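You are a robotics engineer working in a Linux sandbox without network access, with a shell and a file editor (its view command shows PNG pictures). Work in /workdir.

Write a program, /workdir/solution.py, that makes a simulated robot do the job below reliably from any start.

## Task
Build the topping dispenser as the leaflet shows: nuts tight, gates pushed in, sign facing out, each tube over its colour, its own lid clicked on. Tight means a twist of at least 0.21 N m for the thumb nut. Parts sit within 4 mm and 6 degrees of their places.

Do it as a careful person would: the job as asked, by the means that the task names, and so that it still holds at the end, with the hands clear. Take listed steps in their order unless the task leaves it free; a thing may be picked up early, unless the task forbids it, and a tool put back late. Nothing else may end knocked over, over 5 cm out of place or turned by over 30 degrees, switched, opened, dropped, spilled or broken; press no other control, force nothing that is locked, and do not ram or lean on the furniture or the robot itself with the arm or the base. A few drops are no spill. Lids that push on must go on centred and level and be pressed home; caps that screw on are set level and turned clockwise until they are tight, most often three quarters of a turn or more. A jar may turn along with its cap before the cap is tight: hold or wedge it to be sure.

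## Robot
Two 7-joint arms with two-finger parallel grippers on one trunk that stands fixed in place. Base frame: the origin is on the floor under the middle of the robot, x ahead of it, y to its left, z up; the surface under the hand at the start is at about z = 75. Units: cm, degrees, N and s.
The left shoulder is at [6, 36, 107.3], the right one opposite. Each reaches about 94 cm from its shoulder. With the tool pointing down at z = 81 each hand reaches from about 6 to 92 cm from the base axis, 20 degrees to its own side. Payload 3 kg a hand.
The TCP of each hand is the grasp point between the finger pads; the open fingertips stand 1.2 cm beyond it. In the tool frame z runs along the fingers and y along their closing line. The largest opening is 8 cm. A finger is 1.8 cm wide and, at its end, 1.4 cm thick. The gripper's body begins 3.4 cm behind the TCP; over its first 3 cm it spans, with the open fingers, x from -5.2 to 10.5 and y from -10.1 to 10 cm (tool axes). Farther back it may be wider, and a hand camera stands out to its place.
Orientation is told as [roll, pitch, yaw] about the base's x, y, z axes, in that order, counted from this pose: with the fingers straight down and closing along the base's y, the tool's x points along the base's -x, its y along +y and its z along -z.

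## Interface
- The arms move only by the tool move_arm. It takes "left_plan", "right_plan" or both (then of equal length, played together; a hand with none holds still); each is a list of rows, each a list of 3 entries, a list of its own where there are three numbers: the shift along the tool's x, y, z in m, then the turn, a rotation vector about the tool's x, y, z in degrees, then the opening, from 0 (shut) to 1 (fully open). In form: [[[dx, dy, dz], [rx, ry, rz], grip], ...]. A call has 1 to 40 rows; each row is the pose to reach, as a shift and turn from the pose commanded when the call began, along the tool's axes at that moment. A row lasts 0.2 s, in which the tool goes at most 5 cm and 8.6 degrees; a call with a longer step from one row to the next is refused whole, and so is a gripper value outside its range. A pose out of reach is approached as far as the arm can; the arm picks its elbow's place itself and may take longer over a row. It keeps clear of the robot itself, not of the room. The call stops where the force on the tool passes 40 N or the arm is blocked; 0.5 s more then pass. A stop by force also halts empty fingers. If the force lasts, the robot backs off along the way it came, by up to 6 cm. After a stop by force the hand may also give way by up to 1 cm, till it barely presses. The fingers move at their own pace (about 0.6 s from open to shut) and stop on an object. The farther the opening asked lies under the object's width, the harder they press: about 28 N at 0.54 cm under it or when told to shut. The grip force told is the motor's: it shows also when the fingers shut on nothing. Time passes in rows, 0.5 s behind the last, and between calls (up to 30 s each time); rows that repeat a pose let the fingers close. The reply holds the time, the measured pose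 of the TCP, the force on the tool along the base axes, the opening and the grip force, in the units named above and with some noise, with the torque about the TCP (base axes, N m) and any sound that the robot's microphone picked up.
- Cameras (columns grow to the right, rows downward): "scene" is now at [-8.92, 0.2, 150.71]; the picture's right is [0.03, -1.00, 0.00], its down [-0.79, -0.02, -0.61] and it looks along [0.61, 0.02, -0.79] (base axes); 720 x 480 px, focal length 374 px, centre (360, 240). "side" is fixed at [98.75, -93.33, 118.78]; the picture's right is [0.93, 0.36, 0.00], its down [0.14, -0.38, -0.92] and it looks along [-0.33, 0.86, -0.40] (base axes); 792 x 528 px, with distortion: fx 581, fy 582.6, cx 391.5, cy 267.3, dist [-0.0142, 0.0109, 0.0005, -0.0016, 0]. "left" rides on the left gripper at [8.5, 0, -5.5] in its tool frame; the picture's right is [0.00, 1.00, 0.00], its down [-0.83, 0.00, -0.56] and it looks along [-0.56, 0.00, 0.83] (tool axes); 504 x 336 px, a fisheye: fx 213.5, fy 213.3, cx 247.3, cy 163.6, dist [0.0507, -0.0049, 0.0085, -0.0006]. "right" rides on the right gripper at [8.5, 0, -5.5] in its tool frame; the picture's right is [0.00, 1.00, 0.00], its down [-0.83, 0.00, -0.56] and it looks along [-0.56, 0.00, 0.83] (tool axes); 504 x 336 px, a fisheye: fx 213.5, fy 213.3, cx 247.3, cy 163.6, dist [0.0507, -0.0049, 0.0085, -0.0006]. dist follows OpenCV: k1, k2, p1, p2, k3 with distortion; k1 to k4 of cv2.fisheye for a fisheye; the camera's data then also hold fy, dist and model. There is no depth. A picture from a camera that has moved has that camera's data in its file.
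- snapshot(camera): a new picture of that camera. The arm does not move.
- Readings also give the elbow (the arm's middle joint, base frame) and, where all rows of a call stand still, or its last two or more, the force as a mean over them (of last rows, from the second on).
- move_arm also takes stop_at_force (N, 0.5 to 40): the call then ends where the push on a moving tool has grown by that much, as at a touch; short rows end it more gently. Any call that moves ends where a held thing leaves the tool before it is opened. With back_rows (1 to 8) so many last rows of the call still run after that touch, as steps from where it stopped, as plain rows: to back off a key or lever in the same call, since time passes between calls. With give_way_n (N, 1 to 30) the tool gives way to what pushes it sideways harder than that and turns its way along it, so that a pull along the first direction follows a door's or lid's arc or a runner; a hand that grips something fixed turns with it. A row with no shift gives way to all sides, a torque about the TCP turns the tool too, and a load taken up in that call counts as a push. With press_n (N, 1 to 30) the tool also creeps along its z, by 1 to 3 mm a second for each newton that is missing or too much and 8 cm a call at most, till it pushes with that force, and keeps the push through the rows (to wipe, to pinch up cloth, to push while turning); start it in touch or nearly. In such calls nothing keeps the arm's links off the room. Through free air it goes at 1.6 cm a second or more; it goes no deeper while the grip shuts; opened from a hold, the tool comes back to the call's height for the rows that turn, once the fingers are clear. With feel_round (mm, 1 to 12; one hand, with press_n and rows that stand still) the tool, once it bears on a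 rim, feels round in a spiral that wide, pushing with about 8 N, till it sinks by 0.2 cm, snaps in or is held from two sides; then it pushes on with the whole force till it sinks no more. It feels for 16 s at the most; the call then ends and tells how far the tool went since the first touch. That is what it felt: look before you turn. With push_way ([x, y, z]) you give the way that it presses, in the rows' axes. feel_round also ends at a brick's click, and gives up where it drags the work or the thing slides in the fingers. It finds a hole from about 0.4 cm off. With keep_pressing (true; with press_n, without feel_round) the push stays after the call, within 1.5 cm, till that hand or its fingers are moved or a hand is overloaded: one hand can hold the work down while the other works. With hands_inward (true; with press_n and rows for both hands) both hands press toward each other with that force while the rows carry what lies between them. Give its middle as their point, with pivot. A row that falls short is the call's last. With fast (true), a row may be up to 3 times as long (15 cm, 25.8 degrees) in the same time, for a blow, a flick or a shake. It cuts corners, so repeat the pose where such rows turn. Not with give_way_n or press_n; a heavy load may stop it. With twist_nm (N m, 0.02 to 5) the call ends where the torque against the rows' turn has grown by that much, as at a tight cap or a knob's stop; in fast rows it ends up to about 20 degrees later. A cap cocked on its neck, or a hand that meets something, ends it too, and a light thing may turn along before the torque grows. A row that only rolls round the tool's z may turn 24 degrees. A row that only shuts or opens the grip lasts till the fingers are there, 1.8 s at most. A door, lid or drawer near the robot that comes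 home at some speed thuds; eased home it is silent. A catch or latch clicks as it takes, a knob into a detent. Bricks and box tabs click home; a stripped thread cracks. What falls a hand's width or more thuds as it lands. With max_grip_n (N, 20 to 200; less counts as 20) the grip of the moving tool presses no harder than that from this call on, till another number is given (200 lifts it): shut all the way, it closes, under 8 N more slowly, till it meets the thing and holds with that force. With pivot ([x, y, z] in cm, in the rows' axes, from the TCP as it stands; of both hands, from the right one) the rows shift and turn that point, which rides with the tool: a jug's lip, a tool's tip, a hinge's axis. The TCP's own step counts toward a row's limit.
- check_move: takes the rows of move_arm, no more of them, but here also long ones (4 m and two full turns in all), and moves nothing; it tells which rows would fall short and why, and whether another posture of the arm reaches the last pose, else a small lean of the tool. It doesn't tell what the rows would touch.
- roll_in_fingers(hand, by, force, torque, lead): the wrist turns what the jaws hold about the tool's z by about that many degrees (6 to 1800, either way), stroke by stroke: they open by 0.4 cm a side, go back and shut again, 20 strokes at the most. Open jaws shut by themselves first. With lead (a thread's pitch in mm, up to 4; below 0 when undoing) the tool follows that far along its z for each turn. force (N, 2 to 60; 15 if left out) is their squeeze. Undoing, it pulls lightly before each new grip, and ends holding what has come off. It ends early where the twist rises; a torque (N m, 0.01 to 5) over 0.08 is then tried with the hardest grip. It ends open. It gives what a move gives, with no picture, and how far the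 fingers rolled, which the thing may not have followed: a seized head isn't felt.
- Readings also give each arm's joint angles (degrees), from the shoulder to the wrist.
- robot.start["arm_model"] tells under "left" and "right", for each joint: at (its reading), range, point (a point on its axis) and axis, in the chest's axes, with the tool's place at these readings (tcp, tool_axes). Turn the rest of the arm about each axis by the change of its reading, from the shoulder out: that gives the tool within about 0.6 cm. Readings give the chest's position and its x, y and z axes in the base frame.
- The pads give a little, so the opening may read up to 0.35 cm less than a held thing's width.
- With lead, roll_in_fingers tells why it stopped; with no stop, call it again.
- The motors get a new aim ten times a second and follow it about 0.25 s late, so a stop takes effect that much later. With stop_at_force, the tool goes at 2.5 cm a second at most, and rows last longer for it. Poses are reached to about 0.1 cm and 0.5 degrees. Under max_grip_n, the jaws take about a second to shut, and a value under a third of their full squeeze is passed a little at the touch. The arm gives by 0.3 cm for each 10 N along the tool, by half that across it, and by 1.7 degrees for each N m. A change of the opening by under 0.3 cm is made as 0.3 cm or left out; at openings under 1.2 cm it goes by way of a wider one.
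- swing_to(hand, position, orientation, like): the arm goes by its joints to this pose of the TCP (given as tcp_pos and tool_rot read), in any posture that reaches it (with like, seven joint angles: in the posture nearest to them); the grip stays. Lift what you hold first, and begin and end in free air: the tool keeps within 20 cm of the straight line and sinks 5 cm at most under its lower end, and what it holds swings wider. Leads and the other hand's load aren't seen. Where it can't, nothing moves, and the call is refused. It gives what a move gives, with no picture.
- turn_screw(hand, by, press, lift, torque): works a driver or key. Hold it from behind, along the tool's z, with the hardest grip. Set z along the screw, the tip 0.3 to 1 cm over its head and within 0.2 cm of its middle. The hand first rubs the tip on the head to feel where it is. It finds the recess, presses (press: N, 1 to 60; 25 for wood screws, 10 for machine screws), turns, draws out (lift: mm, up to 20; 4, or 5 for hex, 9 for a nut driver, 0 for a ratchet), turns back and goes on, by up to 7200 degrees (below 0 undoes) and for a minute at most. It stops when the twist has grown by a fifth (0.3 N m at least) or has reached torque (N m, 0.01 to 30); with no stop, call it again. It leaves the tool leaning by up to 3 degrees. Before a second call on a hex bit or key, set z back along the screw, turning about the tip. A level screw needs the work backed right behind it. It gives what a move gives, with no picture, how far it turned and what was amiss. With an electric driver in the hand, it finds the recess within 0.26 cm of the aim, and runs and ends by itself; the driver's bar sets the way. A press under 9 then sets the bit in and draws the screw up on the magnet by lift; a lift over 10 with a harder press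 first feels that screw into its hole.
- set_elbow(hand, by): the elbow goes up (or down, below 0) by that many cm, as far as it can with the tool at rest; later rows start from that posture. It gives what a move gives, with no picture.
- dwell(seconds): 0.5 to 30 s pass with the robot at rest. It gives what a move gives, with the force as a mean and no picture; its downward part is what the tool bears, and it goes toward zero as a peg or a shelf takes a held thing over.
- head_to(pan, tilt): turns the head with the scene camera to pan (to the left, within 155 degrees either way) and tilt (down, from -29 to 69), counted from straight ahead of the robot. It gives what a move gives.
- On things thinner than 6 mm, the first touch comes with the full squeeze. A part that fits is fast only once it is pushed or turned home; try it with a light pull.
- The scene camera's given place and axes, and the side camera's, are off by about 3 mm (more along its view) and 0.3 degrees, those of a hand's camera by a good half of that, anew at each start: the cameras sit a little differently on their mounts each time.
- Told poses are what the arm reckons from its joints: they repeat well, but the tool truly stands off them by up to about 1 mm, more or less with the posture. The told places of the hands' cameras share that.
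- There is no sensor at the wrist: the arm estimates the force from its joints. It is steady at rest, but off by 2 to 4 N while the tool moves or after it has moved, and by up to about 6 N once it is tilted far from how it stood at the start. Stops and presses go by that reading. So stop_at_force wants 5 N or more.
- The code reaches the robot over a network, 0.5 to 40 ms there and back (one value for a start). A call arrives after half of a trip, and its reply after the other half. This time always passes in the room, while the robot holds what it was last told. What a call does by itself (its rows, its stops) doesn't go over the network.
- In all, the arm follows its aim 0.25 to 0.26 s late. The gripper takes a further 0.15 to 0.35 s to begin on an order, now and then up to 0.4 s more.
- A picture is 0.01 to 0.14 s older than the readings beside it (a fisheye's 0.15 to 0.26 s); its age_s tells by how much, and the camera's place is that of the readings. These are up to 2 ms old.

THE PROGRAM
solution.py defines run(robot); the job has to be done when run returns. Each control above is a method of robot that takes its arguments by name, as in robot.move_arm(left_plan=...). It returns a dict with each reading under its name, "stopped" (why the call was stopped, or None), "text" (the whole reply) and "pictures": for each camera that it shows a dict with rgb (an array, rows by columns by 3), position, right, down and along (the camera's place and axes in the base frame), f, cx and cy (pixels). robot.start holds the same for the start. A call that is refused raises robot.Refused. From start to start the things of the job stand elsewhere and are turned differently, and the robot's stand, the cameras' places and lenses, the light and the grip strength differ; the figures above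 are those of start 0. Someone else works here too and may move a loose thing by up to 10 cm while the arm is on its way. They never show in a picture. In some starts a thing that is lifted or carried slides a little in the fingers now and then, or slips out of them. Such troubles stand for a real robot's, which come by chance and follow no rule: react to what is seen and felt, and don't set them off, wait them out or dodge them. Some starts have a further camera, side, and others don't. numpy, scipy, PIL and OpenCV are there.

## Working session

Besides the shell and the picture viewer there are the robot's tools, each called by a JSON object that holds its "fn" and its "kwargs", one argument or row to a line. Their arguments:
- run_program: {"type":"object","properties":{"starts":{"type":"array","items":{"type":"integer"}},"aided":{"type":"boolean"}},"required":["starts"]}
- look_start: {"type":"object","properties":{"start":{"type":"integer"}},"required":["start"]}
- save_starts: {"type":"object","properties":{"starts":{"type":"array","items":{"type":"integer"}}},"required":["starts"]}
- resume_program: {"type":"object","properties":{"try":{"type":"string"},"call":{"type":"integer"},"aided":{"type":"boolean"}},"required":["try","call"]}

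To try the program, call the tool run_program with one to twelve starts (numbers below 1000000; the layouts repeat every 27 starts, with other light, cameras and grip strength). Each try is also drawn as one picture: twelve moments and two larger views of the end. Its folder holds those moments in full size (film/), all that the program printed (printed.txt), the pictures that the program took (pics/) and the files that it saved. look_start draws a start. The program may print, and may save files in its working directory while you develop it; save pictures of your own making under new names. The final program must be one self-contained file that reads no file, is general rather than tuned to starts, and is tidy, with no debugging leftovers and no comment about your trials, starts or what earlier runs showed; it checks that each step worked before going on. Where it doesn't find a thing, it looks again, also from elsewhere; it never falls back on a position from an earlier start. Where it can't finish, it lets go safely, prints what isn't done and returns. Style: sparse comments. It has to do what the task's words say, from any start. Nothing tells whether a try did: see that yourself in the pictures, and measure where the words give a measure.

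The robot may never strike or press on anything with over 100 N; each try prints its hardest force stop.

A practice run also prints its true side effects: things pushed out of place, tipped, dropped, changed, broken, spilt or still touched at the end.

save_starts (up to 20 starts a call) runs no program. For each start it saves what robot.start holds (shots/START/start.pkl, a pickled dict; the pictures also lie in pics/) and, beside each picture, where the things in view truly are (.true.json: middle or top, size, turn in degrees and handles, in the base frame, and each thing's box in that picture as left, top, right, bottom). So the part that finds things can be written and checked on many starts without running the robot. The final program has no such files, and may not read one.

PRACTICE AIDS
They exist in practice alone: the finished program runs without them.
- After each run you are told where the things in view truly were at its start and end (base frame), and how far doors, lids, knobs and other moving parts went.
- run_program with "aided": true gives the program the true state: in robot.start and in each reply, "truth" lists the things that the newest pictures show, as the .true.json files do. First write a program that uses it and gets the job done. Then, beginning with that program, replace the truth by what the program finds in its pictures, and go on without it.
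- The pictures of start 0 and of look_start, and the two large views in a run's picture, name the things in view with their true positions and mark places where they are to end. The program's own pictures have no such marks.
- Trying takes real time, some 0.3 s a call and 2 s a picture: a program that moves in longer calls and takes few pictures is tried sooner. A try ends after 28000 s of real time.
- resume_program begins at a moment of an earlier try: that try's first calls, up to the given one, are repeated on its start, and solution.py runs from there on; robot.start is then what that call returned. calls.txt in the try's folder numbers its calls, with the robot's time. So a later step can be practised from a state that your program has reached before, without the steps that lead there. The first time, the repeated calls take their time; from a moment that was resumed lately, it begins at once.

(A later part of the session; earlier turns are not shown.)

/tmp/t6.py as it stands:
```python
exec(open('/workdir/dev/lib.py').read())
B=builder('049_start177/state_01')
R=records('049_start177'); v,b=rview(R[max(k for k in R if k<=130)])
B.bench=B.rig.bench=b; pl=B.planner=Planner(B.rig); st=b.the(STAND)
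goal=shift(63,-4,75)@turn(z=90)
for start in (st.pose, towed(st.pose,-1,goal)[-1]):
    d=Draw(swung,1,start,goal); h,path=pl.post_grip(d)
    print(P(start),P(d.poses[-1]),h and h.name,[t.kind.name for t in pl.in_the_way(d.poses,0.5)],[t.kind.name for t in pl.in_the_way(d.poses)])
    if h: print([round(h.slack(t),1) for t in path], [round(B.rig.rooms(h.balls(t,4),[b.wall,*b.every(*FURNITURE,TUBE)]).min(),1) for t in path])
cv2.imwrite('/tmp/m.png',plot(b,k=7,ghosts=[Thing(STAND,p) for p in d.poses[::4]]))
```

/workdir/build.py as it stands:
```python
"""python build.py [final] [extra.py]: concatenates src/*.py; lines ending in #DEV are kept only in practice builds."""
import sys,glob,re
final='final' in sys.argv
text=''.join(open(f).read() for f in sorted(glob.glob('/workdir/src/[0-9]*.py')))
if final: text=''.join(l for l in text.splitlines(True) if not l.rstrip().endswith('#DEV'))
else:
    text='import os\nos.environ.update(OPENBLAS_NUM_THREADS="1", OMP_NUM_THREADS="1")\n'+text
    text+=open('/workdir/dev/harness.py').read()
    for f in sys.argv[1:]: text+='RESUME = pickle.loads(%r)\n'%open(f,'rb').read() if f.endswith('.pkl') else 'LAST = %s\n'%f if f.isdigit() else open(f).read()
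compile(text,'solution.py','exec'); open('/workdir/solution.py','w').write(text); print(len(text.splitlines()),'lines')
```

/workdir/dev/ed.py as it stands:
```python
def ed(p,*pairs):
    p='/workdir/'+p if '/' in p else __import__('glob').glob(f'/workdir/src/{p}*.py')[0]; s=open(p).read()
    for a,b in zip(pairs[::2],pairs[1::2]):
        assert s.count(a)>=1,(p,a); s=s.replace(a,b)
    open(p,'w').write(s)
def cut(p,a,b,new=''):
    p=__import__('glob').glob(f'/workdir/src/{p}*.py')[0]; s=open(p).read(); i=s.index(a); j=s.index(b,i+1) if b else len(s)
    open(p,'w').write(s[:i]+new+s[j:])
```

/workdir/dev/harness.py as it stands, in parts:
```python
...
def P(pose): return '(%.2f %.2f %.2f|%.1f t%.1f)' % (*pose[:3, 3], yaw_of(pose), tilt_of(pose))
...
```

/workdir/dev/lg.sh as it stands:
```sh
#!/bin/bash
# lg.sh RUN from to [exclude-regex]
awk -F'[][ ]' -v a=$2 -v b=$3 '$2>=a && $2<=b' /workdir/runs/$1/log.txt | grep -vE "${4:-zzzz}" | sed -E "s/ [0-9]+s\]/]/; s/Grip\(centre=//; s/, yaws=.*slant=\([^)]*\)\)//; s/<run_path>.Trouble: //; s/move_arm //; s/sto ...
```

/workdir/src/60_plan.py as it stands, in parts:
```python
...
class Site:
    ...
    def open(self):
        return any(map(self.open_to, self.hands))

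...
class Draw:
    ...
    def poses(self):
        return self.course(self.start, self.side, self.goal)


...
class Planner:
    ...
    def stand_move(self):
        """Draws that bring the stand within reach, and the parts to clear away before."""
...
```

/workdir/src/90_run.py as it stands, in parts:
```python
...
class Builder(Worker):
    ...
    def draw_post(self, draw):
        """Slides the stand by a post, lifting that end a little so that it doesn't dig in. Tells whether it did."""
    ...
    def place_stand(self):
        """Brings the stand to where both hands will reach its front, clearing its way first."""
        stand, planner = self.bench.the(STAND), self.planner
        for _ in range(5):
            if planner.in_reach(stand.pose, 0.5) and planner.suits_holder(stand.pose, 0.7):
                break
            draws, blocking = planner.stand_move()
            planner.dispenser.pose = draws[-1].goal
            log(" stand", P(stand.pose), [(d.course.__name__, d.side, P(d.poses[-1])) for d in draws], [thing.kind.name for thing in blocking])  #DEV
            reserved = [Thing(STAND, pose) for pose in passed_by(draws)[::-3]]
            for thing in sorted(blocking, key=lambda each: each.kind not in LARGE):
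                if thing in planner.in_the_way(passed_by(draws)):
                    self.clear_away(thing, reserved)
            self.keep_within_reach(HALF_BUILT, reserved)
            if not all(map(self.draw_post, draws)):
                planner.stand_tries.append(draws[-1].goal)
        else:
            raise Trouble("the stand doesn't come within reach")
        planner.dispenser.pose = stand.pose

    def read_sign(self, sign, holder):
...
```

```bash
cd /workdir && W=170 dev/lg.sh 049_start177 30 175 'refit|hold|look' | head -70; cat /tmp/g3.py
```

```text
[34] mount [-0.08 -0.03 0.05 -0.2 0.17 -0.26] 9
[34] mount [-0.07 -0.03 0.05 -0.43 0.23 -0.32] 9
[34] STEP 1 stand
[37] {stop: 14} right [64.06, -32.53, 79.98] F [0.6, -1.0, -0.6] gap 8.00 
[40] {stop: 14} right [63.98, -32.64, 78.49] F [0.3, -2.2, -1.4] gap 3.48 
[41] {stop: 6} right [63.95, -32.64, 76.88] F [0.3, -0.3, 0.7] gap 3.48 
[46] gripped 1.84 22.8 [-0.4 -1.1 1. ] [ 0.02 0.03 -0.03 -0.22 0. 0.11]
[47] carry [0, 0, 0, 0, 0, 0, 0, 0, 0, 0, 0] 
[50] {stop: 6} right [63.56, -46.59, 77.26] F [-1.8, -0.7, -2.3] gap 1.84 
[51] {stop: 6} right [63.56, -46.54, 76.93] F [-0.7, -1.0, 0.0] gap 1.84 
[53] take brown lid (59.71 -19.01 75.00|-0.0 t0.0) right (0, 0, 1.4), width=5.6 lean 0 0.52
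[57] {stop: 14} right [59.6, -19.09, 79.76] F [-0.4, -0.3, -1.9] gap 8.00 
[60] {stop: 14} right [59.53, -19.09, 78.2] F [0.1, -0.5, -2.6] gap 7.20 
[61] {stop: 6} right [59.52, -19.03, 76.45] F [-1.5, -1.7, -2.0] gap 7.20 
[64] gripped 5.62 18.4 [-0.2 -0.3 -1.7] [ 0. -0.01 0.1 0.32 -0.02 -0. ]
[65] carry [0, 0, 0, 1, 1, 1, 1] 
[68] {stop: 6} right [66.51, -34.52, 76.95] F [0.0, 0.0, -1.8] gap 5.62 
[69] {stop: 6} right [66.59, -34.5, 76.48] F [-0.8, -0.9, 0.9] gap 5.62 
[71] take cup (60.85 -4.08 75.00|0.0 t0.0) right (0, 0, 2.95), width=4.9 lean 20 2.82
[75] {stop: 14} right [60.89, -4.11, 81.8] F [0.5, -1.5, 0.1] gap 8.00 
[78] {stop: 14} right [60.94, -4.11, 80.35] F [1.3, -1.0, 0.2] gap 6.50 
[79] {stop: 6} right [60.92, -4.07, 77.93] F [0.8, -1.2, -0.8] gap 6.50 
[81] gripped 4.84 17.9 [ 1.8 -0.5 -0.5] [-0.01 -0.01 -0.01 -0.27 0.01 -0.23]
[82] carry [2, 3, 6, 6, 4, 4, 4, 4, 4, 4, 4, 2, 1, 1] 
[85] {stop: 6} right [39.6, -25.56, 78.29] F [0.0, -0.8, -0.9] gap 4.84 
[86] {stop: 6} right [39.58, -25.57, 77.96] F [0.0, -0.4, 0.1] gap 4.84 stopped in row 4 (right hand): the force on the tool changed by as much as was asked; the commande
[88] take thumb nut (59.90 7.05 75.00|0.0 t0.0) left (0, 0, 1.6), width=2.95 lean 0 0.51
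[92] {stop: 14} left [59.81, 7.02, 80.21] F [-1.1, -1.9, 2.8] gap 8.00 
[95] {stop: 14} left [59.84, 7.02, 78.69] F [-0.6, -1.9, 3.5] gap 4.60 
[96] {stop: 6} left [59.91, 7.01, 76.61] F [-0.5, -1.1, 3.0] gap 4.60 
[98] gripped 2.88 18.7 [ 0.1 -0.9 2.2] [-0. -0.01 0.01 0.35 -0.2 -0.11]
[99] carry [0, 0, 1, 2, 2, 2, 2, 6, 6, 6, 6, 6, 4, 2, 1] 
[102] {stop: 6} left [69.51, 34.38, 77.07] F [-0.5, -0.6, 1.9] gap 2.88 
[103] {stop: 6} left [69.65, 34.44, 76.62] F [0.3, -1.2, 3.5] gap 2.88 
[111] {stop: 8} right [70.06, -13.73, 83.87] F [0.0, -0.4, -1.0] gap 3.96 
[112] draw towed right (80.77 -4.70 75.00|43.0 t0.0) (75.35 -9.41 75.00|42.7 t0.0) 1.78
[123] stand (75.56 -8.94 75.00|43.0 t0.0) [(towed, -1, (75.24 -9.30 75.00|43.2 t0.0)), (swung, 1, (63.00 -4.00 75.00|90.0 t0.0))] []
[123] stand (75.56 -8.94 75.00|43.0 t0.0) [(towed, -1, (75.24 -9.30 75.00|43.2 t0.0)), (swung, 1, (63.00 -4.00 75.00|90.0 t0.0))] []
[123] stand (75.56 -8.94 75.00|43.0 t0.0) [(towed, -1, (75.24 -9.30 75.00|43.2 t0.0)), (swung, 1, (63.00 -4.00 75.00|90.0 t0.0))] []
[123] stand (75.56 -8.94 75.00|43.0 t0.0) [(towed, -1, (75.24 -9.30 75.00|43.2 t0.0)), (swung, 1, (63.00 -4.00 75.00|90.0 t0.0))] []
[123] TROUBLE the stand doesnt come within reach
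[130] stand (75.55 -8.95 75.00|43.0 t0.0) [(towed, -1, (75.24 -9.29 75.00|43.2 t0.0)), (swung, 1, (63.00 -4.00 75.00|90.0 t0.0))] []
[130] stand (75.55 -8.95 75.00|43.0 t0.0) [(towed, -1, (75.24 -9.29 75.00|43.2 t0.0)), (swung, 1, (63.00 -4.00 75.00|90.0 t0.0))] []
[130] stand (75.55 -8.95 75.00|43.0 t0.0) [(towed, -1, (75.24 -9.29 75.00|43.2 t0.0)), (swung, 1, (63.00 -4.00 75.00|90.0 t0.0))] []
[130] stand (75.55 -8.95 75.00|43.0 t0.0) [(towed, -1, (75.24 -9.29 75.00|43.2 t0.0)), (swung, 1, (63.00 -4.00 75.00|90.0 t0.0))] []
[130] stand (75.55 -8.95 75.00|43.0 t0.0) [(towed, -1, (75.24 -9.29 75.00|43.2 t0.0)), (swung, 1, (63.00 -4.00 75.00|90.0 t0.0))] []
[130] TROUBLE the stand doesnt come within reach
[137] stand (75.56 -8.93 75.00|43.0 t0.0) [(towed, -1, (75.24 -9.29 75.00|43.2 t0.0)), (swung, 1, (63.00 -4.00 75.00|90.0 t0.0))] []
[137] stand (75.56 -8.93 75.00|43.0 t0.0) [(towed, -1, (75.24 -9.29 75.00|43.2 t0.0)), (swung, 1, (63.00 -4.00 75.00|90.0 t0.0))] []
[137] stand (75.56 -8.93 75.00|43.0 t0.0) [(towed, -1, (75.24 -9.29 75.00|43.2 t0.0)), (swung, 1, (63.00 -4.00 75.00|90.0 t0.0))] []
[137] stand (75.56 -8.93 75.00|43.0 t0.0) [(towed, -1, (75.24 -9.29 75.00|43.2 t0.0)), (swung, 1, (63.00 -4.00 75.00|90.0 t0.0))] []
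[137] stand (75.56 -8.93 75.00|43.0 t0.0) [(towed, -1, (75.24 -9.29 75.00|43.2 t0.0)), (swung, 1, (63.00 -4.00 75.00|90.0 t0.0))] []
[137] TROUBLE the stand doesnt come within reach
[144] stand (75.56 -8.93 75.00|43.0 t0.0) [(towed, -1, (75.24 -9.29 75.00|43.2 t0.0)), (swung, 1, (63.00 -4.00 75.00|90.0 t0.0))] []
[144] stand (75.56 -8.93 75.00|43.0 t0.0) [(towed, -1, (75.24 -9.29 75.00|43.2 t0.0)), (swung, 1, (63.00 -4.00 75.00|90.0 t0.0))] []
[144] stand (75.56 -8.93 75.00|43.0 t0.0) [(towed, -1, (75.24 -9.29 75.00|43.2 t0.0)), (swung, 1, (63.00 -4.00 75.00|90.0 t0.0))] []
[144] stand (75.56 -8.93 75.00|43.0 t0.0) [(towed, -1, (75.24 -9.29 75.00|43.2 t0.0)), (swung, 1, (63.00 -4.00 75.00|90.0 t0.0))] []
[144] stand (75.56 -8.93 75.00|43.0 t0.0) [(towed, -1, (75.24 -9.29 75.00|43.2 t0.0)), (swung, 1, (63.00 -4.00 75.00|90.0 t0.0))] []
[144] TROUBLE the stand doesnt come within reach
[151] stand (75.56 -8.92 75.00|43.0 t0.0) [(towed, -1, (75.24 -9.29 75.00|43.3 t0.0)), (swung, 1, (63.00 -4.00 75.00|90.0 t0.0))] []
[151] stand (75.56 -8.92 75.00|43.0 t0.0) [(towed, -1, (75.24 -9.29 75.00|43.3 t0.0)), (swung, 1, (63.00 -4.00 75.00|90.0 t0.0))] []
[151] stand (75.56 -8.92 75.00|43.0 t0.0) [(towed, -1, (75.24 -9.29 75.00|43.3 t0.0)), (swung, 1, (63.00 -4.00 75.00|90.0 t0.0))] []
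[151] stand (75.56 -8.92 75.00|43.0 t0.0) [(towed, -1, (75.24 -9.29 75.00|43.3 t0.0)), (swung, 1, (63.00 -4.00 75.00|90.0 t0.0))] []
[151] stand (75.56 -8.92 75.00|43.0 t0.0) [(towed, -1, (75.24 -9.29 75.00|43.3 t0.0)), (swung, 1, (63.00 -4.00 75.00|90.0 t0.0))] []
[151] TROUBLE the stand doesnt come within reach
[158] stand (75.52 -8.95 75.00|43.0 t0.0) [(towed, -1, (75.24 -9.29 75.00|43.2 t0.0)), (swung, 1, (63.00 -4.00 75.00|90.0 t0.0))] []
[158] stand (75.52 -8.95 75.00|43.0 t0.0) [(towed, -1, (75.24 -9.29 75.00|43.2 t0.0)), (swung, 1, (63.00 -4.00 75.00|90.0 t0.0))] []
[158] stand (75.52 -8.95 75.00|43.0 t0.0) [(towed, -1, (75.24 -9.29 75.00|43.2 t0.0)), (swung, 1, (63.00 -4.00 75.00|90.0 t0.0))] []
[158] stand (75.52 -8.95 75.00|43.0 t0.0) [(towed, -1, (75.24 -9.29 75.00|43.2 t0.0)), (swung, 1, (63.00 -4.00 75.00|90.0 t0.0))] []
[158] stand (75.52 -8.95 75.00|43.0 t0.0) [(towed, -1, (75.24 -9.29 75.00|43.2 t0.0)), (swung, 1, (63.00 -4.00 75.00|90.0 t0.0))] []
import re,glob,numpy as np
out=[]
for r in sorted(glob.glob('runs/04[257]_*')+glob.glob('runs/039_*')):
    yaw=0;cur=None;last=-9
    for l in open(r+'/log.txt'):
        m=re.search(r'refit stand \(.*?\|([-\d.]+)',l)
        if m: yaw=np.radians(float(m[1]))
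        m=re.search(r'shove ([-\d.]+) \[(.*?)\] \[(.*?)\]',l)
        if m:
            F=np.array(m[3].split(),float)@[np.cos(yaw),np.sin(yaw),0]; s=float(m[1])
            if s>last: F0=F; cur=[0,0,r[5:]]; out.append(cur)
            last=s
            if abs(F-F0)>cur[0]: cur[:2]=round(abs(F-F0),1),s
print(len(out),*sorted(out)[::-1][:12],sep='\n')
```

```bash
cd /workdir && cat > /tmp/e51.py <<'EOF'
exec(open('/workdir/dev/ed.py').read())
ed('90',
"""            if not all(map(self.draw_post, draws)):
                planner.stand_tries.append(draws[-1].goal)
""",
"""            planner.stand_tries.append(draws[-1].goal)
            for draw in draws:
                if not self.draw_post(draw):
                    break
""")
EOF
python /tmp/e51.py && python build.py && sed -i 's/h,path=pl.post_grip(d)/h,path=pl.post_grip(d,(0.8,0.3))/' /tmp/t6.py && cat >> /tmp/t6.py <<'EOF'
for i in range(5):
    t0=time.time(); draws,bl=pl.stand_move(); pl.stand_tries.append(draws[-1].goal); print([(d.course.__name__,d.side,P(d.poses[-1])) for d in draws],[t.kind.name for t in bl],round(time.time()-t0,1))
EOF
timeout 200 python /tmp/t6.py; sed -i "s#glob.glob('runs/04\[257\]_\*')+glob.glob('runs/039_\*')#glob.glob('runs/049_*')#" /tmp/g3.py; python /tmp/g3.py
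```

```text
3258 lines
(75.55 -8.95 75.00|43.0 t0.0) (63.28 -3.61 75.00|90.0 t0.0) right [] []
[np.float64(0.7), np.float64(1.2), np.float64(1.4), np.float64(1.7), np.float64(2.1), np.float64(2.4), np.float64(2.7), np.float64(3.1), np.float64(3.4), np.float64(3.8), np.float64(4.2), np.float64(4.6), np.float64(5.1), np.float64(5.5), np.float64(5.9), np.float64(5.9), np.float64(5.8), np.float64(5.8), np.float64(5.7), np.float64(5.7), np.float64(5.7), np.float64(5.7), np.float64(5.7), np.float64(5.7), np.float64(4.8)] [np.float64(1.9), np.float64(2.8), np.float64(3.0), np.float64(3.0), np.float64(3.0), np.float64(3.0), np.float64(3.0), np.float64(3.0), np.float64(3.0), np.float64(3.0), np.float64(3.0), np.float64(3.0), np.float64(3.0), np.float64(3.0), np.float64(3.0), np.float64(3.0), np.float64(3.0), np.float64(3.0), np.float64(3.0), np.float64(3.0), np.float64(3.0), np.float64(3.0), np.float64(3.0), np.float64(3.0), np.float64(3.0)]
(75.24 -9.29 75.00|43.2 t0.0) (63.00 -4.00 75.00|90.0 t0.0) right [] []
[np.float64(1.1), np.float64(1.6), np.float64(1.9), np.float64(2.2), np.float64(2.5), np.float64(2.8), np.float64(3.1), np.float64(3.5), np.float64(3.9), np.float64(4.2), np.float64(4.6), np.float64(5.1), np.float64(5.5), np.float64(5.8), np.float64(5.7), np.float64(5.7), np.float64(5.6), np.float64(5.6), np.float64(5.6), np.float64(5.5), np.float64(5.5), np.float64(5.5), np.float64(5.5), np.float64(5.5), np.float64(4.6)] [np.float64(2.8), np.float64(3.0), np.float64(3.0), np.float64(3.0), np.float64(3.0), np.float64(3.0), np.float64(3.0), np.float64(3.0), np.float64(3.0), np.float64(3.0), np.float64(3.0), np.float64(3.0), np.float64(3.0), np.float64(3.0), np.float64(3.0), np.float64(3.0), np.float64(3.0), np.float64(3.0), np.float64(3.0), np.float64(3.0), np.float64(3.0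), np.float64(3.0), np.float64(3.0), np.float64(3.0), np.float64(3.0)]
[('towed', -1, '(75.24 -9.29 75.00|43.2 t0.0)'), ('swung', 1, '(63.00 -4.00 75.00|90.0 t0.0)')] [] 10.6
[('towed', -1, '(75.24 -9.29 75.00|43.2 t0.0)'), ('swung', 1, '(63.00 -4.00 75.00|90.0 t0.0)')] [] 10.7
[('towed', -1, '(76.44 -11.45 75.00|51.2 t0.0)'), ('swung', 1, '(63.00 -8.00 75.00|100.0 t0.0)')] ['bridge'] 12.1
[('towed', -1, '(76.44 -11.45 75.00|51.2 t0.0)'), ('swung', 1, '(63.00 -8.00 75.00|100.0 t0.0)')] ['bridge'] 12.1
[('towed', -1, '(73.58 -11.12 75.00|44.0 t0.0)'), ('swung', 1, '(61.50 -6.00 75.00|90.0 t0.0)')] ['bridge'] 12.2
31
[np.float64(10.3), 2.28, '049_start171']
[np.float64(9.3), -0.5, '049_start171']
[np.float64(8.9), 0.89, '049_start170']
[np.float64(7.5), 1.35, '049_start172']
[np.float64(6.3), -0.04, '049_start170']
[np.float64(5.2), -0.5, '049_start174']
[np.float64(5.1), 1.35, '049_start169']
[np.float64(5.1), -0.5, '049_start180']
[np.float64(4.8), 0.89, '049_start173']
[np.float64(4.7), -0.5, '049_start180']
[np.float64(4.1), 1.82, '049_start172']
[np.float64(3.9), -0.5, '049_start175']
```

```bash
cd /workdir && cat build.py && python build.py final && awk '{n=length($0); if(n>120)a++; if(n>125)b++; if(n>130)c++; if(n>135)d++} END{print a,b,c,d}' solution.py && python - <<'EOF'
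import ast,re,collections
src=open('/workdir/solution.py').read()
t=ast.parse(src)
names=collections.Counter(re.findall(r'[A-Za-z_]\w*',src))
defs=set()
for n in ast.walk(t):
    if isinstance(n,(ast.FunctionDef,ast.ClassDef)): defs.add(n.name)
    if isinstance(n,ast.Name) and isinstance(n.ctx,ast.Store): defs.add(n.id)
    if isinstance(n,ast.Attribute) and isinstance(n.ctx,ast.Store): defs.add(n.attr)
    if isinstance(n,ast.alias): defs.add(n.asname or n.name)
    if isinstance(n,ast.arg): defs.add(n.arg)
print([d for d in defs if names[d]==1])
for f in ast.walk(t):
    if isinstance(f,ast.FunctionDef):
        loads={n.id for n in ast.walk(f) if isinstance(n,ast.Name) and isinstance(n.ctx,ast.Load)}
        st={n.id for n in ast.walk(f) if isinstance(n,ast.Name) and isinstance(n.ctx,ast.Store)}|{a.arg for a in f.args.args}
        u=st-loads-{'_','self'}
        if u: print(f.name,u)
EOF
grep -n '#' solution.py | grep -v -- '-----'; grep -n 'print\|open(\|log(' solution.py; sed -n 1,40p solution.py
```

```text
"""python build.py [final] [extra.py]: concatenates src/*.py; lines ending in #DEV are kept only in practice builds."""
import sys,glob,re
final='final' in sys.argv
text=''.join(open(f).read() for f in sorted(glob.glob('/workdir/src/[0-9]*.py')))
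if final: text=''.join(l for l in text.splitlines(True) if not l.rstrip().endswith('#DEV'))
else:
    text='import os\nos.environ.update(OPENBLAS_NUM_THREADS="1", OMP_NUM_THREADS="1")\n'+text
    text+=open('/workdir/dev/harness.py').read()
    for f in sys.argv[1:]: text+='RESUME = pickle.loads(%r)\n'%open(f,'rb').read() if f.endswith('.pkl') else 'LAST = %s\n'%f if f.isdigit() else open(f).read()
compile(text,'solution.py','exec'); open('/workdir/solution.py','w').write(text); print(len(text.splitlines()),'lines')
3138 lines
48 14 4 
[]
flanks {'step', 'eye'}
339:    rough: bool = False  # good only for moving the part on the table
340:    slant: tuple = (0, 0, 0)  # of the grip's axes against the part's
347:    period: int = 360  # of its symmetry about z, 0 if it is round
349:    tipped: tuple = ()  # other ways to lie than upright
350:    rights_itself: tuple = ()  # tilts from which it drops to a less tipped way to lie
351:    leads: tuple = ((0, 0, 0),)  # the points that enter its seat first
352:    twins: tuple = ()  # turns after which it looks nearly the same
353:    deck: float = None  # the height at which a fallen part may lie on it
354:    lift: float = 2.0  # the height over the table at which it is carried
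586:FILLINGS = {"black": 1, "pink": 1, "green": 1, "wood": 0.5}  # a tube's wall mirrors what it stands on
758:        if view.doubt and 0 < len(self.weight) < 900:  # edges that fall on one another count once
1258:                          (23, 0, 6.5), (29, 0, 6.5)])  # back from the wrist, toward the side link, radius
1691:BRACES = ((PITCH, ROW_Y, 13.9, 0), (14.3, -4.6, BASE_TOP, 0.3), (POST_X, ROW_Y, 12.4, 1.5))  # x, y, z and a cost
1967:            site.turns = site.turns[[int(inverse(first.hold)[0, 3] > 0)]]  # the half that the first hand leaves free
2266:SLOT_TRIES = ((0, 0, 0.4), (0, 0.12, 0.4), (0, -0.1, 0.4), (0.15, 0, 0.45), (-0.15, 0, 0.45), (0, 0, 0.8))  # x, z, lag
2431:                thing.score = FAINT  # it is there, but hard to see from that side
648:        """A copy for searching, in which the edges of known things and the leaflet's print count for little."""
713:        return np.log((rgb + 12) / (self.grey + 12))
1819:    def open(self):
1904:        return not later.site(thing, None, 50).open() and self.site(thing, ignored=self.bench.loose).open()
2042:            if self.site(thing, ignored=near, makeshift=makeshift).open():
2044:                    if self.site(thing, ignored=group, makeshift=makeshift).open():
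2058:                        and self.site(thing, shift(*way) @ thing.pose, 45).open()):
2200:        return (Thing(STAND, stand).distance(home.surface(100)).min() > 0.3 and later.site(holder, home.pose).open()
2248:        for room, point, rotation in itertools.product(rooms if source.open() else (), points, turns):
2574:        if not self.planner.site(thing).open() and (stroke := self.planner.stroke(thing)):
2813:                    key=lambda each: grasps[each].cost if grasps[each] else 2000 - planner.site(each).open())
3131:                print(f"Stopped, because {trouble}. Not done: {', '.join(name for name, _ in steps[number:])}.")
"""Builds the topping dispenser in the leaflet's order. Lengths in cm, angles in degrees."""
import contextlib
import copy
import heapq
import itertools
import time
from collections import Counter
from dataclasses import dataclass, replace
from functools import cached_property, lru_cache, partial

import cv2
import numpy as np
from scipy.spatial.distance import cdist
from scipy.spatial.transform import Rotation

TABLE_Z = 75.0
UP = np.array([0.0, 0.0, 1.0])


class Trouble(Exception):
    """A step did not work as planned."""


# ---------------------------------------------------------------- poses and solids

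def shift(x=0.0, y=0.0, z=0.0):
    pose = np.eye(4)
    pose[:3, 3] = x, y, z
    return pose


def turn(x=0.0, y=0.0, z=0.0):
    pose = np.eye(4)
    pose[:3, :3] = cv2.Rodrigues(np.radians([x, y, z], dtype=float))[0]
    return pose


def inverse(pose):
    result = np.eye(4)
    result[:3, :3] = pose[:3, :3].T
```

```bash
cd /workdir && cat src/50_arm.py
```

```text
# ---------------------------------------------------------------- arms

FINGERS_DOWN = np.diag([-1.0, 1.0, -1.0, 1.0])
UPPER_ARM, FOREARM, FOREARM_KINK = 32.66, 39.28, np.radians(12.1)
WRIST_OFFSET, FLANGE_TO_TCP = 8.8, 21.0
FOREARM_BALLS = np.array([(0, 0, 5.7), (0, 4, 5.7), (0, 8, 6), (5, 9, 4.8), (10, 8, 4.6), (15, 6.5, 5), (19, 3.5, 6.2),
                          (23, 0, 6.5), (29, 0, 6.5)])  # back from the wrist, toward the side link, radius
ARM_BALLS = 18
JOINT_MARGINS = (8, 8, 8, 2, 8, 8, 6)
RISES = np.array([0, 3, 6, 10, 15, 21, 28])
DETOURS = (0, 0.4, 1, 0.15)
BULGES = (0, -0.2, 0.2, -0.4, 0.4)
FULLY_OPEN, FINGERTIP = 8.0, 1.2
GENTLE, FIRM = 20, 200
PICTURE_AGE = 0.4


def pointing_down(position, yaw=0.0, pitch=0.0, roll=0.0):
    return shift(*position) @ turn(z=yaw) @ turn(y=pitch) @ turn(x=roll) @ FINGERS_DOWN


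def lean_of(tool):
    return 180 - tilt_of(tool)


def balls(points, radius):
    return np.column_stack([points, np.full(len(points), radius)])


@lru_cache(maxsize=None)
def hand_balls(gap):
    """The hand and the last link as balls (x, y, z, radius) in the tool frame."""
    body = [Box(span(2.2), span(10), (-5, -3.5)), Box(span(2.9), span(10), (-10.5, -5.5)),
            Box((-5.1, -3), span(1.5), (-7.7, -4.1)), Box((7.5, 10.4), span(1.4), (-8, -4.7)),
            Box((3, 8), span(1), (-10, -7.5))]
    parts = [balls(solid.skin(1.0), 0.3) for solid in body]
    for side in SIDES:
        for thickness, z in ((1.4, (-0.9, 1.2)), (1.9, (-1.9, -1.3)), (2.5, (-3.4, -2.2))):
            parts.append(balls(Box(span(0.9), (side * gap / 2, side * (gap / 2 + thickness)), z).skin(0.5), 0))
    parts += [balls([(0, 0, z) for z in (-13, -17, -21, -25)], 5), balls([(-5, 5 * side, -12.6) for side in SIDES], 2.5)]
    return np.vstack(parts)


def coarse(own):
    """Fewer and larger balls for an arm."""
    return np.vstack([own[:-ARM_BALLS:7] + (0, 0, 0, 0.5), own[-ARM_BALLS:]])


def clearance(first, second):
    return (cdist(first[:, :3], second[:, :3]) - first[:, 3:] - second[:, 3]).min()


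def over_table(own):
    return (own[:, 2] - own[:, 3]).min() - TABLE_Z


def bulged(path, bulge):
    return [shift(*bulge * np.sin(np.pi * k / len(path))) @ pose for k, pose in enumerate(path, 1)]


class Hand:
    """One arm: its readings, what it holds and where it can go."""

    def __init__(self, rig, name):
        self.rig, self.name = rig, name
        self.side = 1 if name == "left" else -1
        self.shoulder = np.array(rig.reply["chest position"]) + (6, 36 * self.side, 0)
        self.opening = FULLY_OPEN
        picture, told = rig.reply["pictures"][name], np.eye(4)
        told[:3] = np.column_stack([picture[key] for key in ("right", "down", "along", "position")])
        self.mount = inverse(self.pose) @ told
        self.grey = self.load = self.hold = self.grip = None
        self.failures, self.alone = [], {self: np.eye(4)}
        self.model = {key: np.array(value, float) for key, value in rig.robot.start["arm_model"][name].items()}

    def reading(self, key):
        return np.array(self.rig.reply[f"{self.name}_{key}"], float)

    @property
    def pose(self):
        roll, pitch, yaw = self.reading("tool_rot")
        return pointing_down(self.reading("tcp_pos"), yaw, pitch, roll)

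    @property
    def gap(self):
        return float(self.reading("finger_gap"))

    @property
    def rest(self):
        outward = self.side * self.rig.bench.table.pose[1, 3] + TABLE_HALF[1] - 16
        return pointing_down((46, self.side * np.clip(outward, 37, 50), 112))

    def posture(self, pose):
        """The joint angles with the elbow up, the slack to their limits, and the elbow, wrist and forearm axis."""
        along = pose[:3, 2]
        flange = pose[:3, 3] - FLANGE_TO_TCP * along
        crank = unit((flange - self.shoulder) * (1, 1, 0))
        for _ in range(3):
            offset = flange - WRIST_OFFSET * crank - self.shoulder
            reach, out = np.linalg.norm(offset), unit(offset * (1, 1, 0))
            corner = np.arccos(np.clip((FOREARM ** 2 + reach ** 2 - UPPER_ARM ** 2) / (2 * FOREARM * reach), -1, 1))
            dip = corner - np.arcsin(offset[2] / reach)
            bend = np.arctan2(-along[2], along @ out) - dip - FOREARM_KINK
            slope = dip + FOREARM_KINK + min(bend - 0.2, 0)
            forearm = np.cos(slope) * out - np.sin(slope) * UP
            crank = unit(forearm - along * (forearm @ along))
        wrist = self.shoulder + offset
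        elbow = wrist + FOREARM * (np.sin(dip) * UP - np.cos(dip) * out)
        left = np.array([-out[1], out[0], 0])
        lift = np.degrees(np.arctan2((elbow - self.shoulder) @ out, elbow[2] - self.shoulder[2])) - 14.6
        twist = np.degrees(np.arctan2(along @ left, -along @ (np.sin(slope) * out + np.cos(slope) * UP)))
        roll = np.degrees(np.arctan2(-crank @ pose[:3, 1], -crank @ pose[:3, 0]))
        joints = [-self.side * np.degrees(np.arctan2(out[1], out[0])), lift, 0, 90 + np.degrees(slope) - lift,
                  -self.side * twist, np.degrees(np.arccos(forearm @ along)), wrapped(self.side * roll + 45) - 45]
        slack = min(71.7 - reach, reach - 23.5, (np.degrees(bend) - 10) / 3, (80 - abs(twist)) / 5,
                    (140 - joints[5]) / 3, (154 - abs(joints[6] + 45)) / 4)
        return joints, slack, (elbow, wrist, forearm)

    def slack(self, pose):
        return self.posture(pose)[1]

    def chain(self, joints):
        """The tool's pose, and a point and the axis of each joint."""
        frame, points, axes = shift(*self.rig.reply["chest position"]), [], []
        for point, axis, angle in zip(self.model["point"], self.model["axis"], joints - self.model["at"]):
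            points.append(apply(frame, point))
            axes.append(frame[:3, :3] @ axis)
            frame = frame @ shift(*point) @ turn(*axis * angle) @ shift(*-point)
        tool = shift(*self.model["tcp"])
        tool[:3, :3] = self.model["tool_axes"].T
        return frame @ tool, np.array(points), np.array(axes)

    def follow(self, path):
        """The arm's places along a path as the robot's least joint motion leads it, or None near a limit.

        At a joint's limit the robot would throw its elbow aside.
        """
        joints, arms = self.reading("joint angles"), []
        if max(apart(self.pose, path[0])) > 10:
            joints = np.array(self.posture(path[0])[0])
        low, high = self.model["range"].T
        margins = np.minimum(JOINT_MARGINS, np.minimum(joints - low, high - joints) - 1.5).clip(-0.5)
        for pose in path:
            for _ in range(2 if arms else 6):
                tool, points, axes = self.chain(joints)
                jacobian = np.vstack([np.radians(np.cross(axes, tool[:3, 3] - points)).T, axes.T])
                joints = joints + jacobian.T @ np.linalg.solve(jacobian @ jacobian.T + 1e-4 * np.eye(6),
                                                               difference(tool, pose))
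            if (np.minimum(joints - low, high - joints) < margins).any():
                return None
            arms.append((points[3], points[4], axes[4] * np.sign(axes[4] @ (points[4] - points[3]))))
        return arms

    def balls(self, pose, gap, arm=None):
        elbow, wrist, forearm = arm or self.posture(pose)[2]
        aside = self.side * unit(np.cross(pose[:3, 2], forearm))
        link = np.column_stack([wrist + FOREARM_BALLS[:, :2] @ [-forearm, aside], FOREARM_BALLS[:, 2]])
        hand = hand_balls(round(gap, 1)).copy()
        hand[:, :3] = apply(pose, hand[:, :3])
        return np.vstack([hand, link, balls(elbow + np.outer((-5, 0, 5), unit(np.cross(wrist - elbow, forearm))), 7.3)])


class Passage:
    """A frame's way to a goal.

    The team tells where each tool is in that frame, the hold where the load is, and idle where another hand will be.
    """

    def __init__(self, rig, team, start, goal, load, hold, idle=()):
        self.rig, self.team, self.start, self.goal, self.idle = rig, team, start, goal, dict(idle)
        carried = [load, *rig.bench.riders(load)] if load else []
        self.things = [rig.bench.wall, *rig.bench.others(*carried)]
        self.least_slack = min(0, self.slack(start) - 0.2, self.slack(goal) - 0.2)
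        self.cargo, self.lowest = np.zeros((0, 3)), TABLE_Z + 14.5
        if load:
            skins = [apply(hold @ inverse(load.pose), thing.surface(300)) for thing in carried]
            self.cargo = np.vstack(skins)
            hang = max(pose[2, 3] - apply(pose, self.cargo)[:, 2].min() for pose in (start, goal))
            self.lowest = TABLE_Z + load.kind.lift + max(hang, np.ptp(apply(start, skins[0])[:, 2]) - 0.3 if len(team) == 1 else 0)

    def slack(self, pose):
        return min(hand.slack(pose @ offset) for hand, offset in self.team.items())

    def room(self, pose, arms=(None, None), level=True):
        tools = {hand: pose @ offset for hand, offset in self.team.items()}
        own = [hand.balls(tools[hand], max(hand.gap, hand.opening), arm) + (0, 0, 0, 0.01 * level)
               for hand, arm in zip(tools, arms)]
        own.append(balls(apply(pose, self.cargo), 0.01))
        return min(*self.rig.rooms(np.vstack(own), self.things), self.rig.arms_apart({**self.idle, **tools}))

    def passes(self, before, pose, arms, need, level):
        space, midway = self.room(pose, arms, level), nudged(before, difference(before, pose) / 2)
        return space > need and (space == 3 or self.room(midway, arms, level) > need)

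    def free(self, up, across, down):
        path = [self.start] + up + across + down
        if min(map(self.slack, path)) <= self.least_slack:
            return False
        arms = [hand.follow([pose @ offset for pose in path]) for hand, offset in self.team.items()]
        if not all(arms):
            return False
        states = list(zip(path, zip(*arms)))
        aloft = min(self.room(*states[k]) for k in (len(up), -len(down) - 1))
        needs = ([(min(0.2, self.room(*states[0], False) - 0.3), False)] * len(up)
                 + [(np.clip(aloft - 0.3, 0.2, 1.2), True)] * len(across)
                 + [(np.clip(self.room(*states[-1], False) - 0.3, 0, 0.2), False)] * len(down))
        return all(self.passes(before, *state, *need) for before, state, need in zip(path, states[1:], needs))

    def rise(self, pose, height):
        way = between(pose, raised(pose, max(height - pose[2, 3], 0)), 2.6 / len(self.team), 7)
        return list(itertools.takewhile(lambda each: self.slack(each) > self.least_slack + 0.1, [pose] + way))

    def ceiling(self, pose, height):
        """A pose raised toward a height as far as the arms reach."""
        for step in (16, 8, 4, 2, 1, 0.5):
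            higher = raised(pose, np.clip(height - pose[2, 3], 0, step))
            pose = higher if self.slack(higher) > 0.4 else pose
        return pose

    def level_way(self):
        """A way up, across and down that keeps clear of everything, or None."""
        home, pace = np.mean([hand.shoulder[:2] for hand in self.team], axis=0) * 0.6 + (56, 0), 1 / len(self.team)
        for detour, height, long_way in itertools.product(DETOURS, self.lowest + RISES, (0, 1)):
            up, down = self.rise(self.start, height), self.rise(self.goal, height)[::-1]
            across = between(up[-1], down[0], (2.8 if detour else 3.8) * pace, 7.5 * pace, long_way)
            if detour:
                bulge = np.append(home - across[len(across) // 2][:2, 3], 0) * detour
                track = bulged(across + across[-1:] * int(np.linalg.norm(bulge) * 2 - len(across)), bulge)
                across = through([up[-1], *[self.ceiling(pose, height) for pose in track[:-1]], down[0]], 4.2 * pace, 7.5 * pace)
            if self.free(up[1:], across, down[1:]):
                return up[1:] + across + down[1:]
        return None

    def floor(self, pose):
        """The least height at which a pose has room, also for a load that has slid down a little."""
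        need = min(self.room(pose) - 0.3, 2.2)
        lower = (raised(pose, height - pose[2, 3]) for height in np.arange(self.lowest, pose[2, 3], 1.5))
        height = next((low for low in lower if self.slack(low) > self.least_slack and self.room(low) > need), pose)[2, 3]
        return min(height + min((height - self.lowest) / 4, 1.5), pose[2, 3])

    def sagging(self, track):
        """The way up, across and down under a level track that rises as late and sinks as early as it can."""
        heights = np.array([self.start[2, 3], *map(self.floor, track), self.goal[2, 3]])
        heights = np.minimum(np.maximum.accumulate(heights), np.maximum.accumulate(heights[::-1])[::-1])
        corners = [raised(pose, height - pose[2, 3]) for pose, height in zip(track, heights[1:])]
        return (through([self.start, corners[0]], 2.6, 7), through(corners, 0.6, 1.1)[::-7][::-1],
                through([corners[-1], self.goal], 2.6, 7))

    def hazard(self, path):
        edges = sum(not on_table(self.rig.bench.table, pose[:3, 3], 8) for pose in path)
        return 3 * edges + sum(np.clip(pose[2, 3] - self.lowest, 0.3, 8) for pose in path)

    def low_way(self):
        """A way on which the load would have little to fall and is off the table's edges, or None."""
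        path = self.level_way()
        if path is None:
            return None
        top, aside = max(pose[2, 3] for pose in path), np.cross(UP, (self.goal - self.start)[:3, 3])
        level = [raised(pose, top - pose[2, 3]) for pose in [self.start] + path]
        track = through(level, 2, 4)
        ways = [self.sagging(level[:1] + bulged(track, share * aside)) for share in BULGES if track and top > self.lowest + 2]
        return next((sum(way, []) for way in sorted(ways, key=lambda way: self.hazard(sum(way, []))) if self.free(*way)), path)


class Rig:
    """The robot: its plain moves, its pictures and its ways round the things on the bench."""

    def __init__(self, robot):
        self.robot, self.reply = robot, dict(robot.start)
        self.hands = [Hand(self, "left"), Hand(self, "right")]
        self.bench, self.lost, self.heard = None, [], ""

    def other(self, hand):
        return self.hands[hand is self.hands[0]]

    def call(self, control, **arguments):
        try:
            reply = getattr(self.robot, control)(**arguments)
        except self.robot.Refused as refusal:
            raise Trouble(f"{control} was refused: {refusal}") from None
        self.reply.update(reply)
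        self.heard += "".join(line for line in reply["text"].splitlines() if line.startswith("heard"))
        for hand in self.hands:
            if hand.load:
                self.bench.relocate(hand.load, hand.pose @ hand.hold)
        return reply

    def plans(self, paths):
        length, plans = max(map(len, paths.values())), {}
        for hand, path in paths.items():
            back = inverse(hand.pose)
            steps = [back @ path[min(k, len(path) - 1)] for k in range(length)]
            plans[f"{hand.name}_plan"] = [[(step[:3, 3] / 100).tolist(), rotvec(step).tolist(),
                                           float(np.clip(hand.opening / FULLY_OPEN, 0, 1))] for step in steps]
        return plans

    def safe(self, hand, path, room):
        """Whether a path keeps the joints off their limits and the arm off the tall things."""
        arms = hand.follow(path)
        if not arms or not self.bench:
            return bool(arms)
        rooms = [self.rooms(hand.balls(pose, 0, arm)[-ARM_BALLS:], self.bench.tall).min() for pose, arm in zip(path, arms)]
        return min(rooms) > min(room, rooms[0] - 0.2)

    def play(self, paths, **options):
        """Runs the hands along their paths. Tells whether a touch that was asked for has ended the move."""
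        for hand, path in paths.items():
            if not self.safe(hand, [hand.pose] + path, 0.2):
                self.raise_elbow(hand, 0)
                if not self.safe(hand, [hand.pose] + path, -0.4):
                    hand.failures.append(path[-1])
                    raise Trouble("a move wouldn't be safe for the arm")
        for first in range(0, max(map(len, paths.values())), 40):
            part = {hand: path[first:first + 40] or [hand.pose] for hand, path in paths.items()}
            reply = self.call("move_arm", **self.plans(part), **options)
            stopped = reply["stopped"]
            for hand in paths:
                if hand.load and (hand.gap < 0.35 * hand.grip.width or "left the tool" in (stopped or "")):
                    self.bench.drop(hand.load)
                    self.lost.append(hand.load)
                    hand.load = None
                    raise Trouble(f"the {self.lost[-1].kind.name} has slipped")
            if "out of reach" in reply["text"]:
                raise Trouble("a pose was out of reach")
            if stopped and not options:
                raise Trouble(f"a move was stopped: {stopped}")
            if stopped:
                return True
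        return False

    def move(self, hand, goal, step=2.5, **options):
        return self.play({hand: between(hand.pose, goal, step, 7)}, **options)

    def settle_at(self, hand, goal, points=((0, 0, 0),), way=UP):
        """Moves to a pose, and again till some points in the tool frame are on their lines along the way."""
        for tolerance in (0.05, 0.05, 0.06, 0.07, 0.08, 0.1):
            self.move(hand, goal)
            error = np.linalg.norm(np.cross(apply(hand.pose, points) - apply(goal, points), way), axis=1).max()
            if error < tolerance:
                break
        if tolerance > 0.07: log("   settle", tolerance, error)  #DEV

    def set_jaws(self, hand, opening, squeeze=FIRM):
        hand.opening = min(opening, FULLY_OPEN)
        if all(self.play({hand: [hand.pose] * 3}, max_grip_n=squeeze) for _ in range(3)):
            raise Trouble("the fingers are blocked")

    def carry(self, team, path, **options):
        return self.play({hand: [pose @ offset for pose in path] for hand, offset in team.items()}, **options)

    def look(self, hand):
        time.sleep(PICTURE_AGE)
        picture = self.call("snapshot", camera=hand.name)["pictures"][hand.name]
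        view = View(picture, hand.pose, hand.mount, hand.gap, hand.grey)
        view.carried = [(hand.load.kind.shape, hand.load.pose)] if hand.load else []
        return view

    def rooms(self, own, things):
        """The distances of some balls, up to 3 cm, from each thing. Those of the fingers count threefold."""
        rooms = np.full(len(things), 3.0)
        for k, thing in enumerate(things):
            offsets = own[:, :3] - thing.centre
            near = own[np.einsum("ij,ij->i", offsets, offsets) < (thing.kind.shape.radius + own[:, 3] + 3) ** 2]
            if len(near):
                rooms[k] = ((thing.distance(near[:, :3]) - near[:, 3]) * np.where(near[:, 3], 1, 3)).min(initial=3)
        return rooms

    def free_above(self, own, things, room):
        """Whether some balls have room on their way straight up."""
        return all(self.rooms(own + (0, 0, height, 0), things).min() > room for height in spread(0, 12, 1.2))

    def arms_apart(self, poses):
        return clearance(*[coarse(hand.balls(poses.get(hand, hand.pose), hand.opening)) for hand in self.hands])

    def route(self, team, start, goal, load=None, hold=np.eye(4), idle=()):
        return Passage(self, team, start, goal, load, hold, idle).level_way()

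    def file_in(self, goals):
        """An order in which the hands can go from their rests to their goals, or None."""
        return next(((first, second) for first, second in itertools.permutations(goals)
                     if self.route(first.alone, first.rest, goals[first], idle={second: second.rest})
                     and self.route(second.alone, second.rest, goals[second], idle={first: goals[first]})), None)

    def stops(self, hand, start, goal, load=None, hold=np.eye(4), idle=()):
        """The poses at which a hand halts on its way to a goal, to bring its elbow up again, or None."""
        for stops in ([goal], [raised(goal, 11), goal], [raised(start, 11), raised(goal, 11), goal], [hand.rest, goal]):
            if all(hand.slack(stop) > 0 for stop in stops[:-1]) and all(
                    self.route(hand.alone, *leg, load, hold, idle) for leg in zip([start] + stops, stops)):
                return stops
        return None

    def raise_elbow(self, hand, tolerance=0.7):
        upright = hand.posture(hand.pose)[2]
        if (upright[0][2] - hand.chain(hand.reading("joint angles"))[1][3, 2] > tolerance
                and self.rooms(hand.balls(hand.pose, 0)[-ARM_BALLS:], [self.bench.wall, *self.bench.things]).min() > 0.5):
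            self.call("set_elbow", hand=hand.name, by=15)
            log("   elbow", hand.chain(hand.reading("joint angles"))[1][3] - upright[0], hand.reading("joint angles"))  #DEV

    def travel(self, hand, goal, opening=None):
        self.raise_elbow(hand)
        for stop in self.stops(hand, hand.pose, goal, hand.load, hand.hold) or [goal]:
            passage = Passage(self, hand.alone, hand.pose, stop, hand.load, hand.hold)
            path = passage.low_way() if hand.load else passage.level_way()
            if hand.load and path: log("  carry", [int(p[2, 3] - passage.lowest + 0.5) for p in path], [int(p[2, 3] - passage.lowest + 0.5) for p in passage.level_way()] if _S["file"] is None else "")  #DEV
            if path is None:
                raise Trouble(f"the {hand.name} hand has no free way")
            if hand.load and self.bench.riders(hand.load):
                path = through([hand.pose] + path, 1.2, 4)
            self.play({hand: path + [stop]})
            self.raise_elbow(hand)
        if opening not in (None, hand.opening):
            self.set_jaws(hand, opening)

    def park(self, hand):
        """Brings an arm to rest, straightening it farther in first if its elbow would meet the wall."""
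        inner = shift(8, -14 * hand.side, 0) @ hand.rest
        direct = self.route(hand.alone, hand.pose, hand.rest) or not self.stops(hand, hand.pose, inner)
        for pose in [hand.rest] if direct else [inner, hand.rest]:
            if max(apart(hand.pose, pose)) > 3:
                self.travel(hand, pose)
            if np.abs(hand.reading("joint angles") - hand.posture(pose)[0]).max() > (15 if direct else 5):
                self.straighten(hand, pose[:3, 3])

    def straighten(self, hand, position):
        """Points the tool straight down in free air, with the elbow up."""
        self.call("swing_to", hand=hand.name, position=position.tolist(), orientation=[0, 0, 0],
                  like=[float(angle) for angle in hand.posture(pointing_down(position))[0]])

    def make_ready(self, hand):
        """Gets the other arm out of the way, and straightens this one if its elbow has wandered."""
        self.park(self.other(hand))
        if abs(hand.reading("joint angles")[2]) > 25:
            self.park(hand)
```

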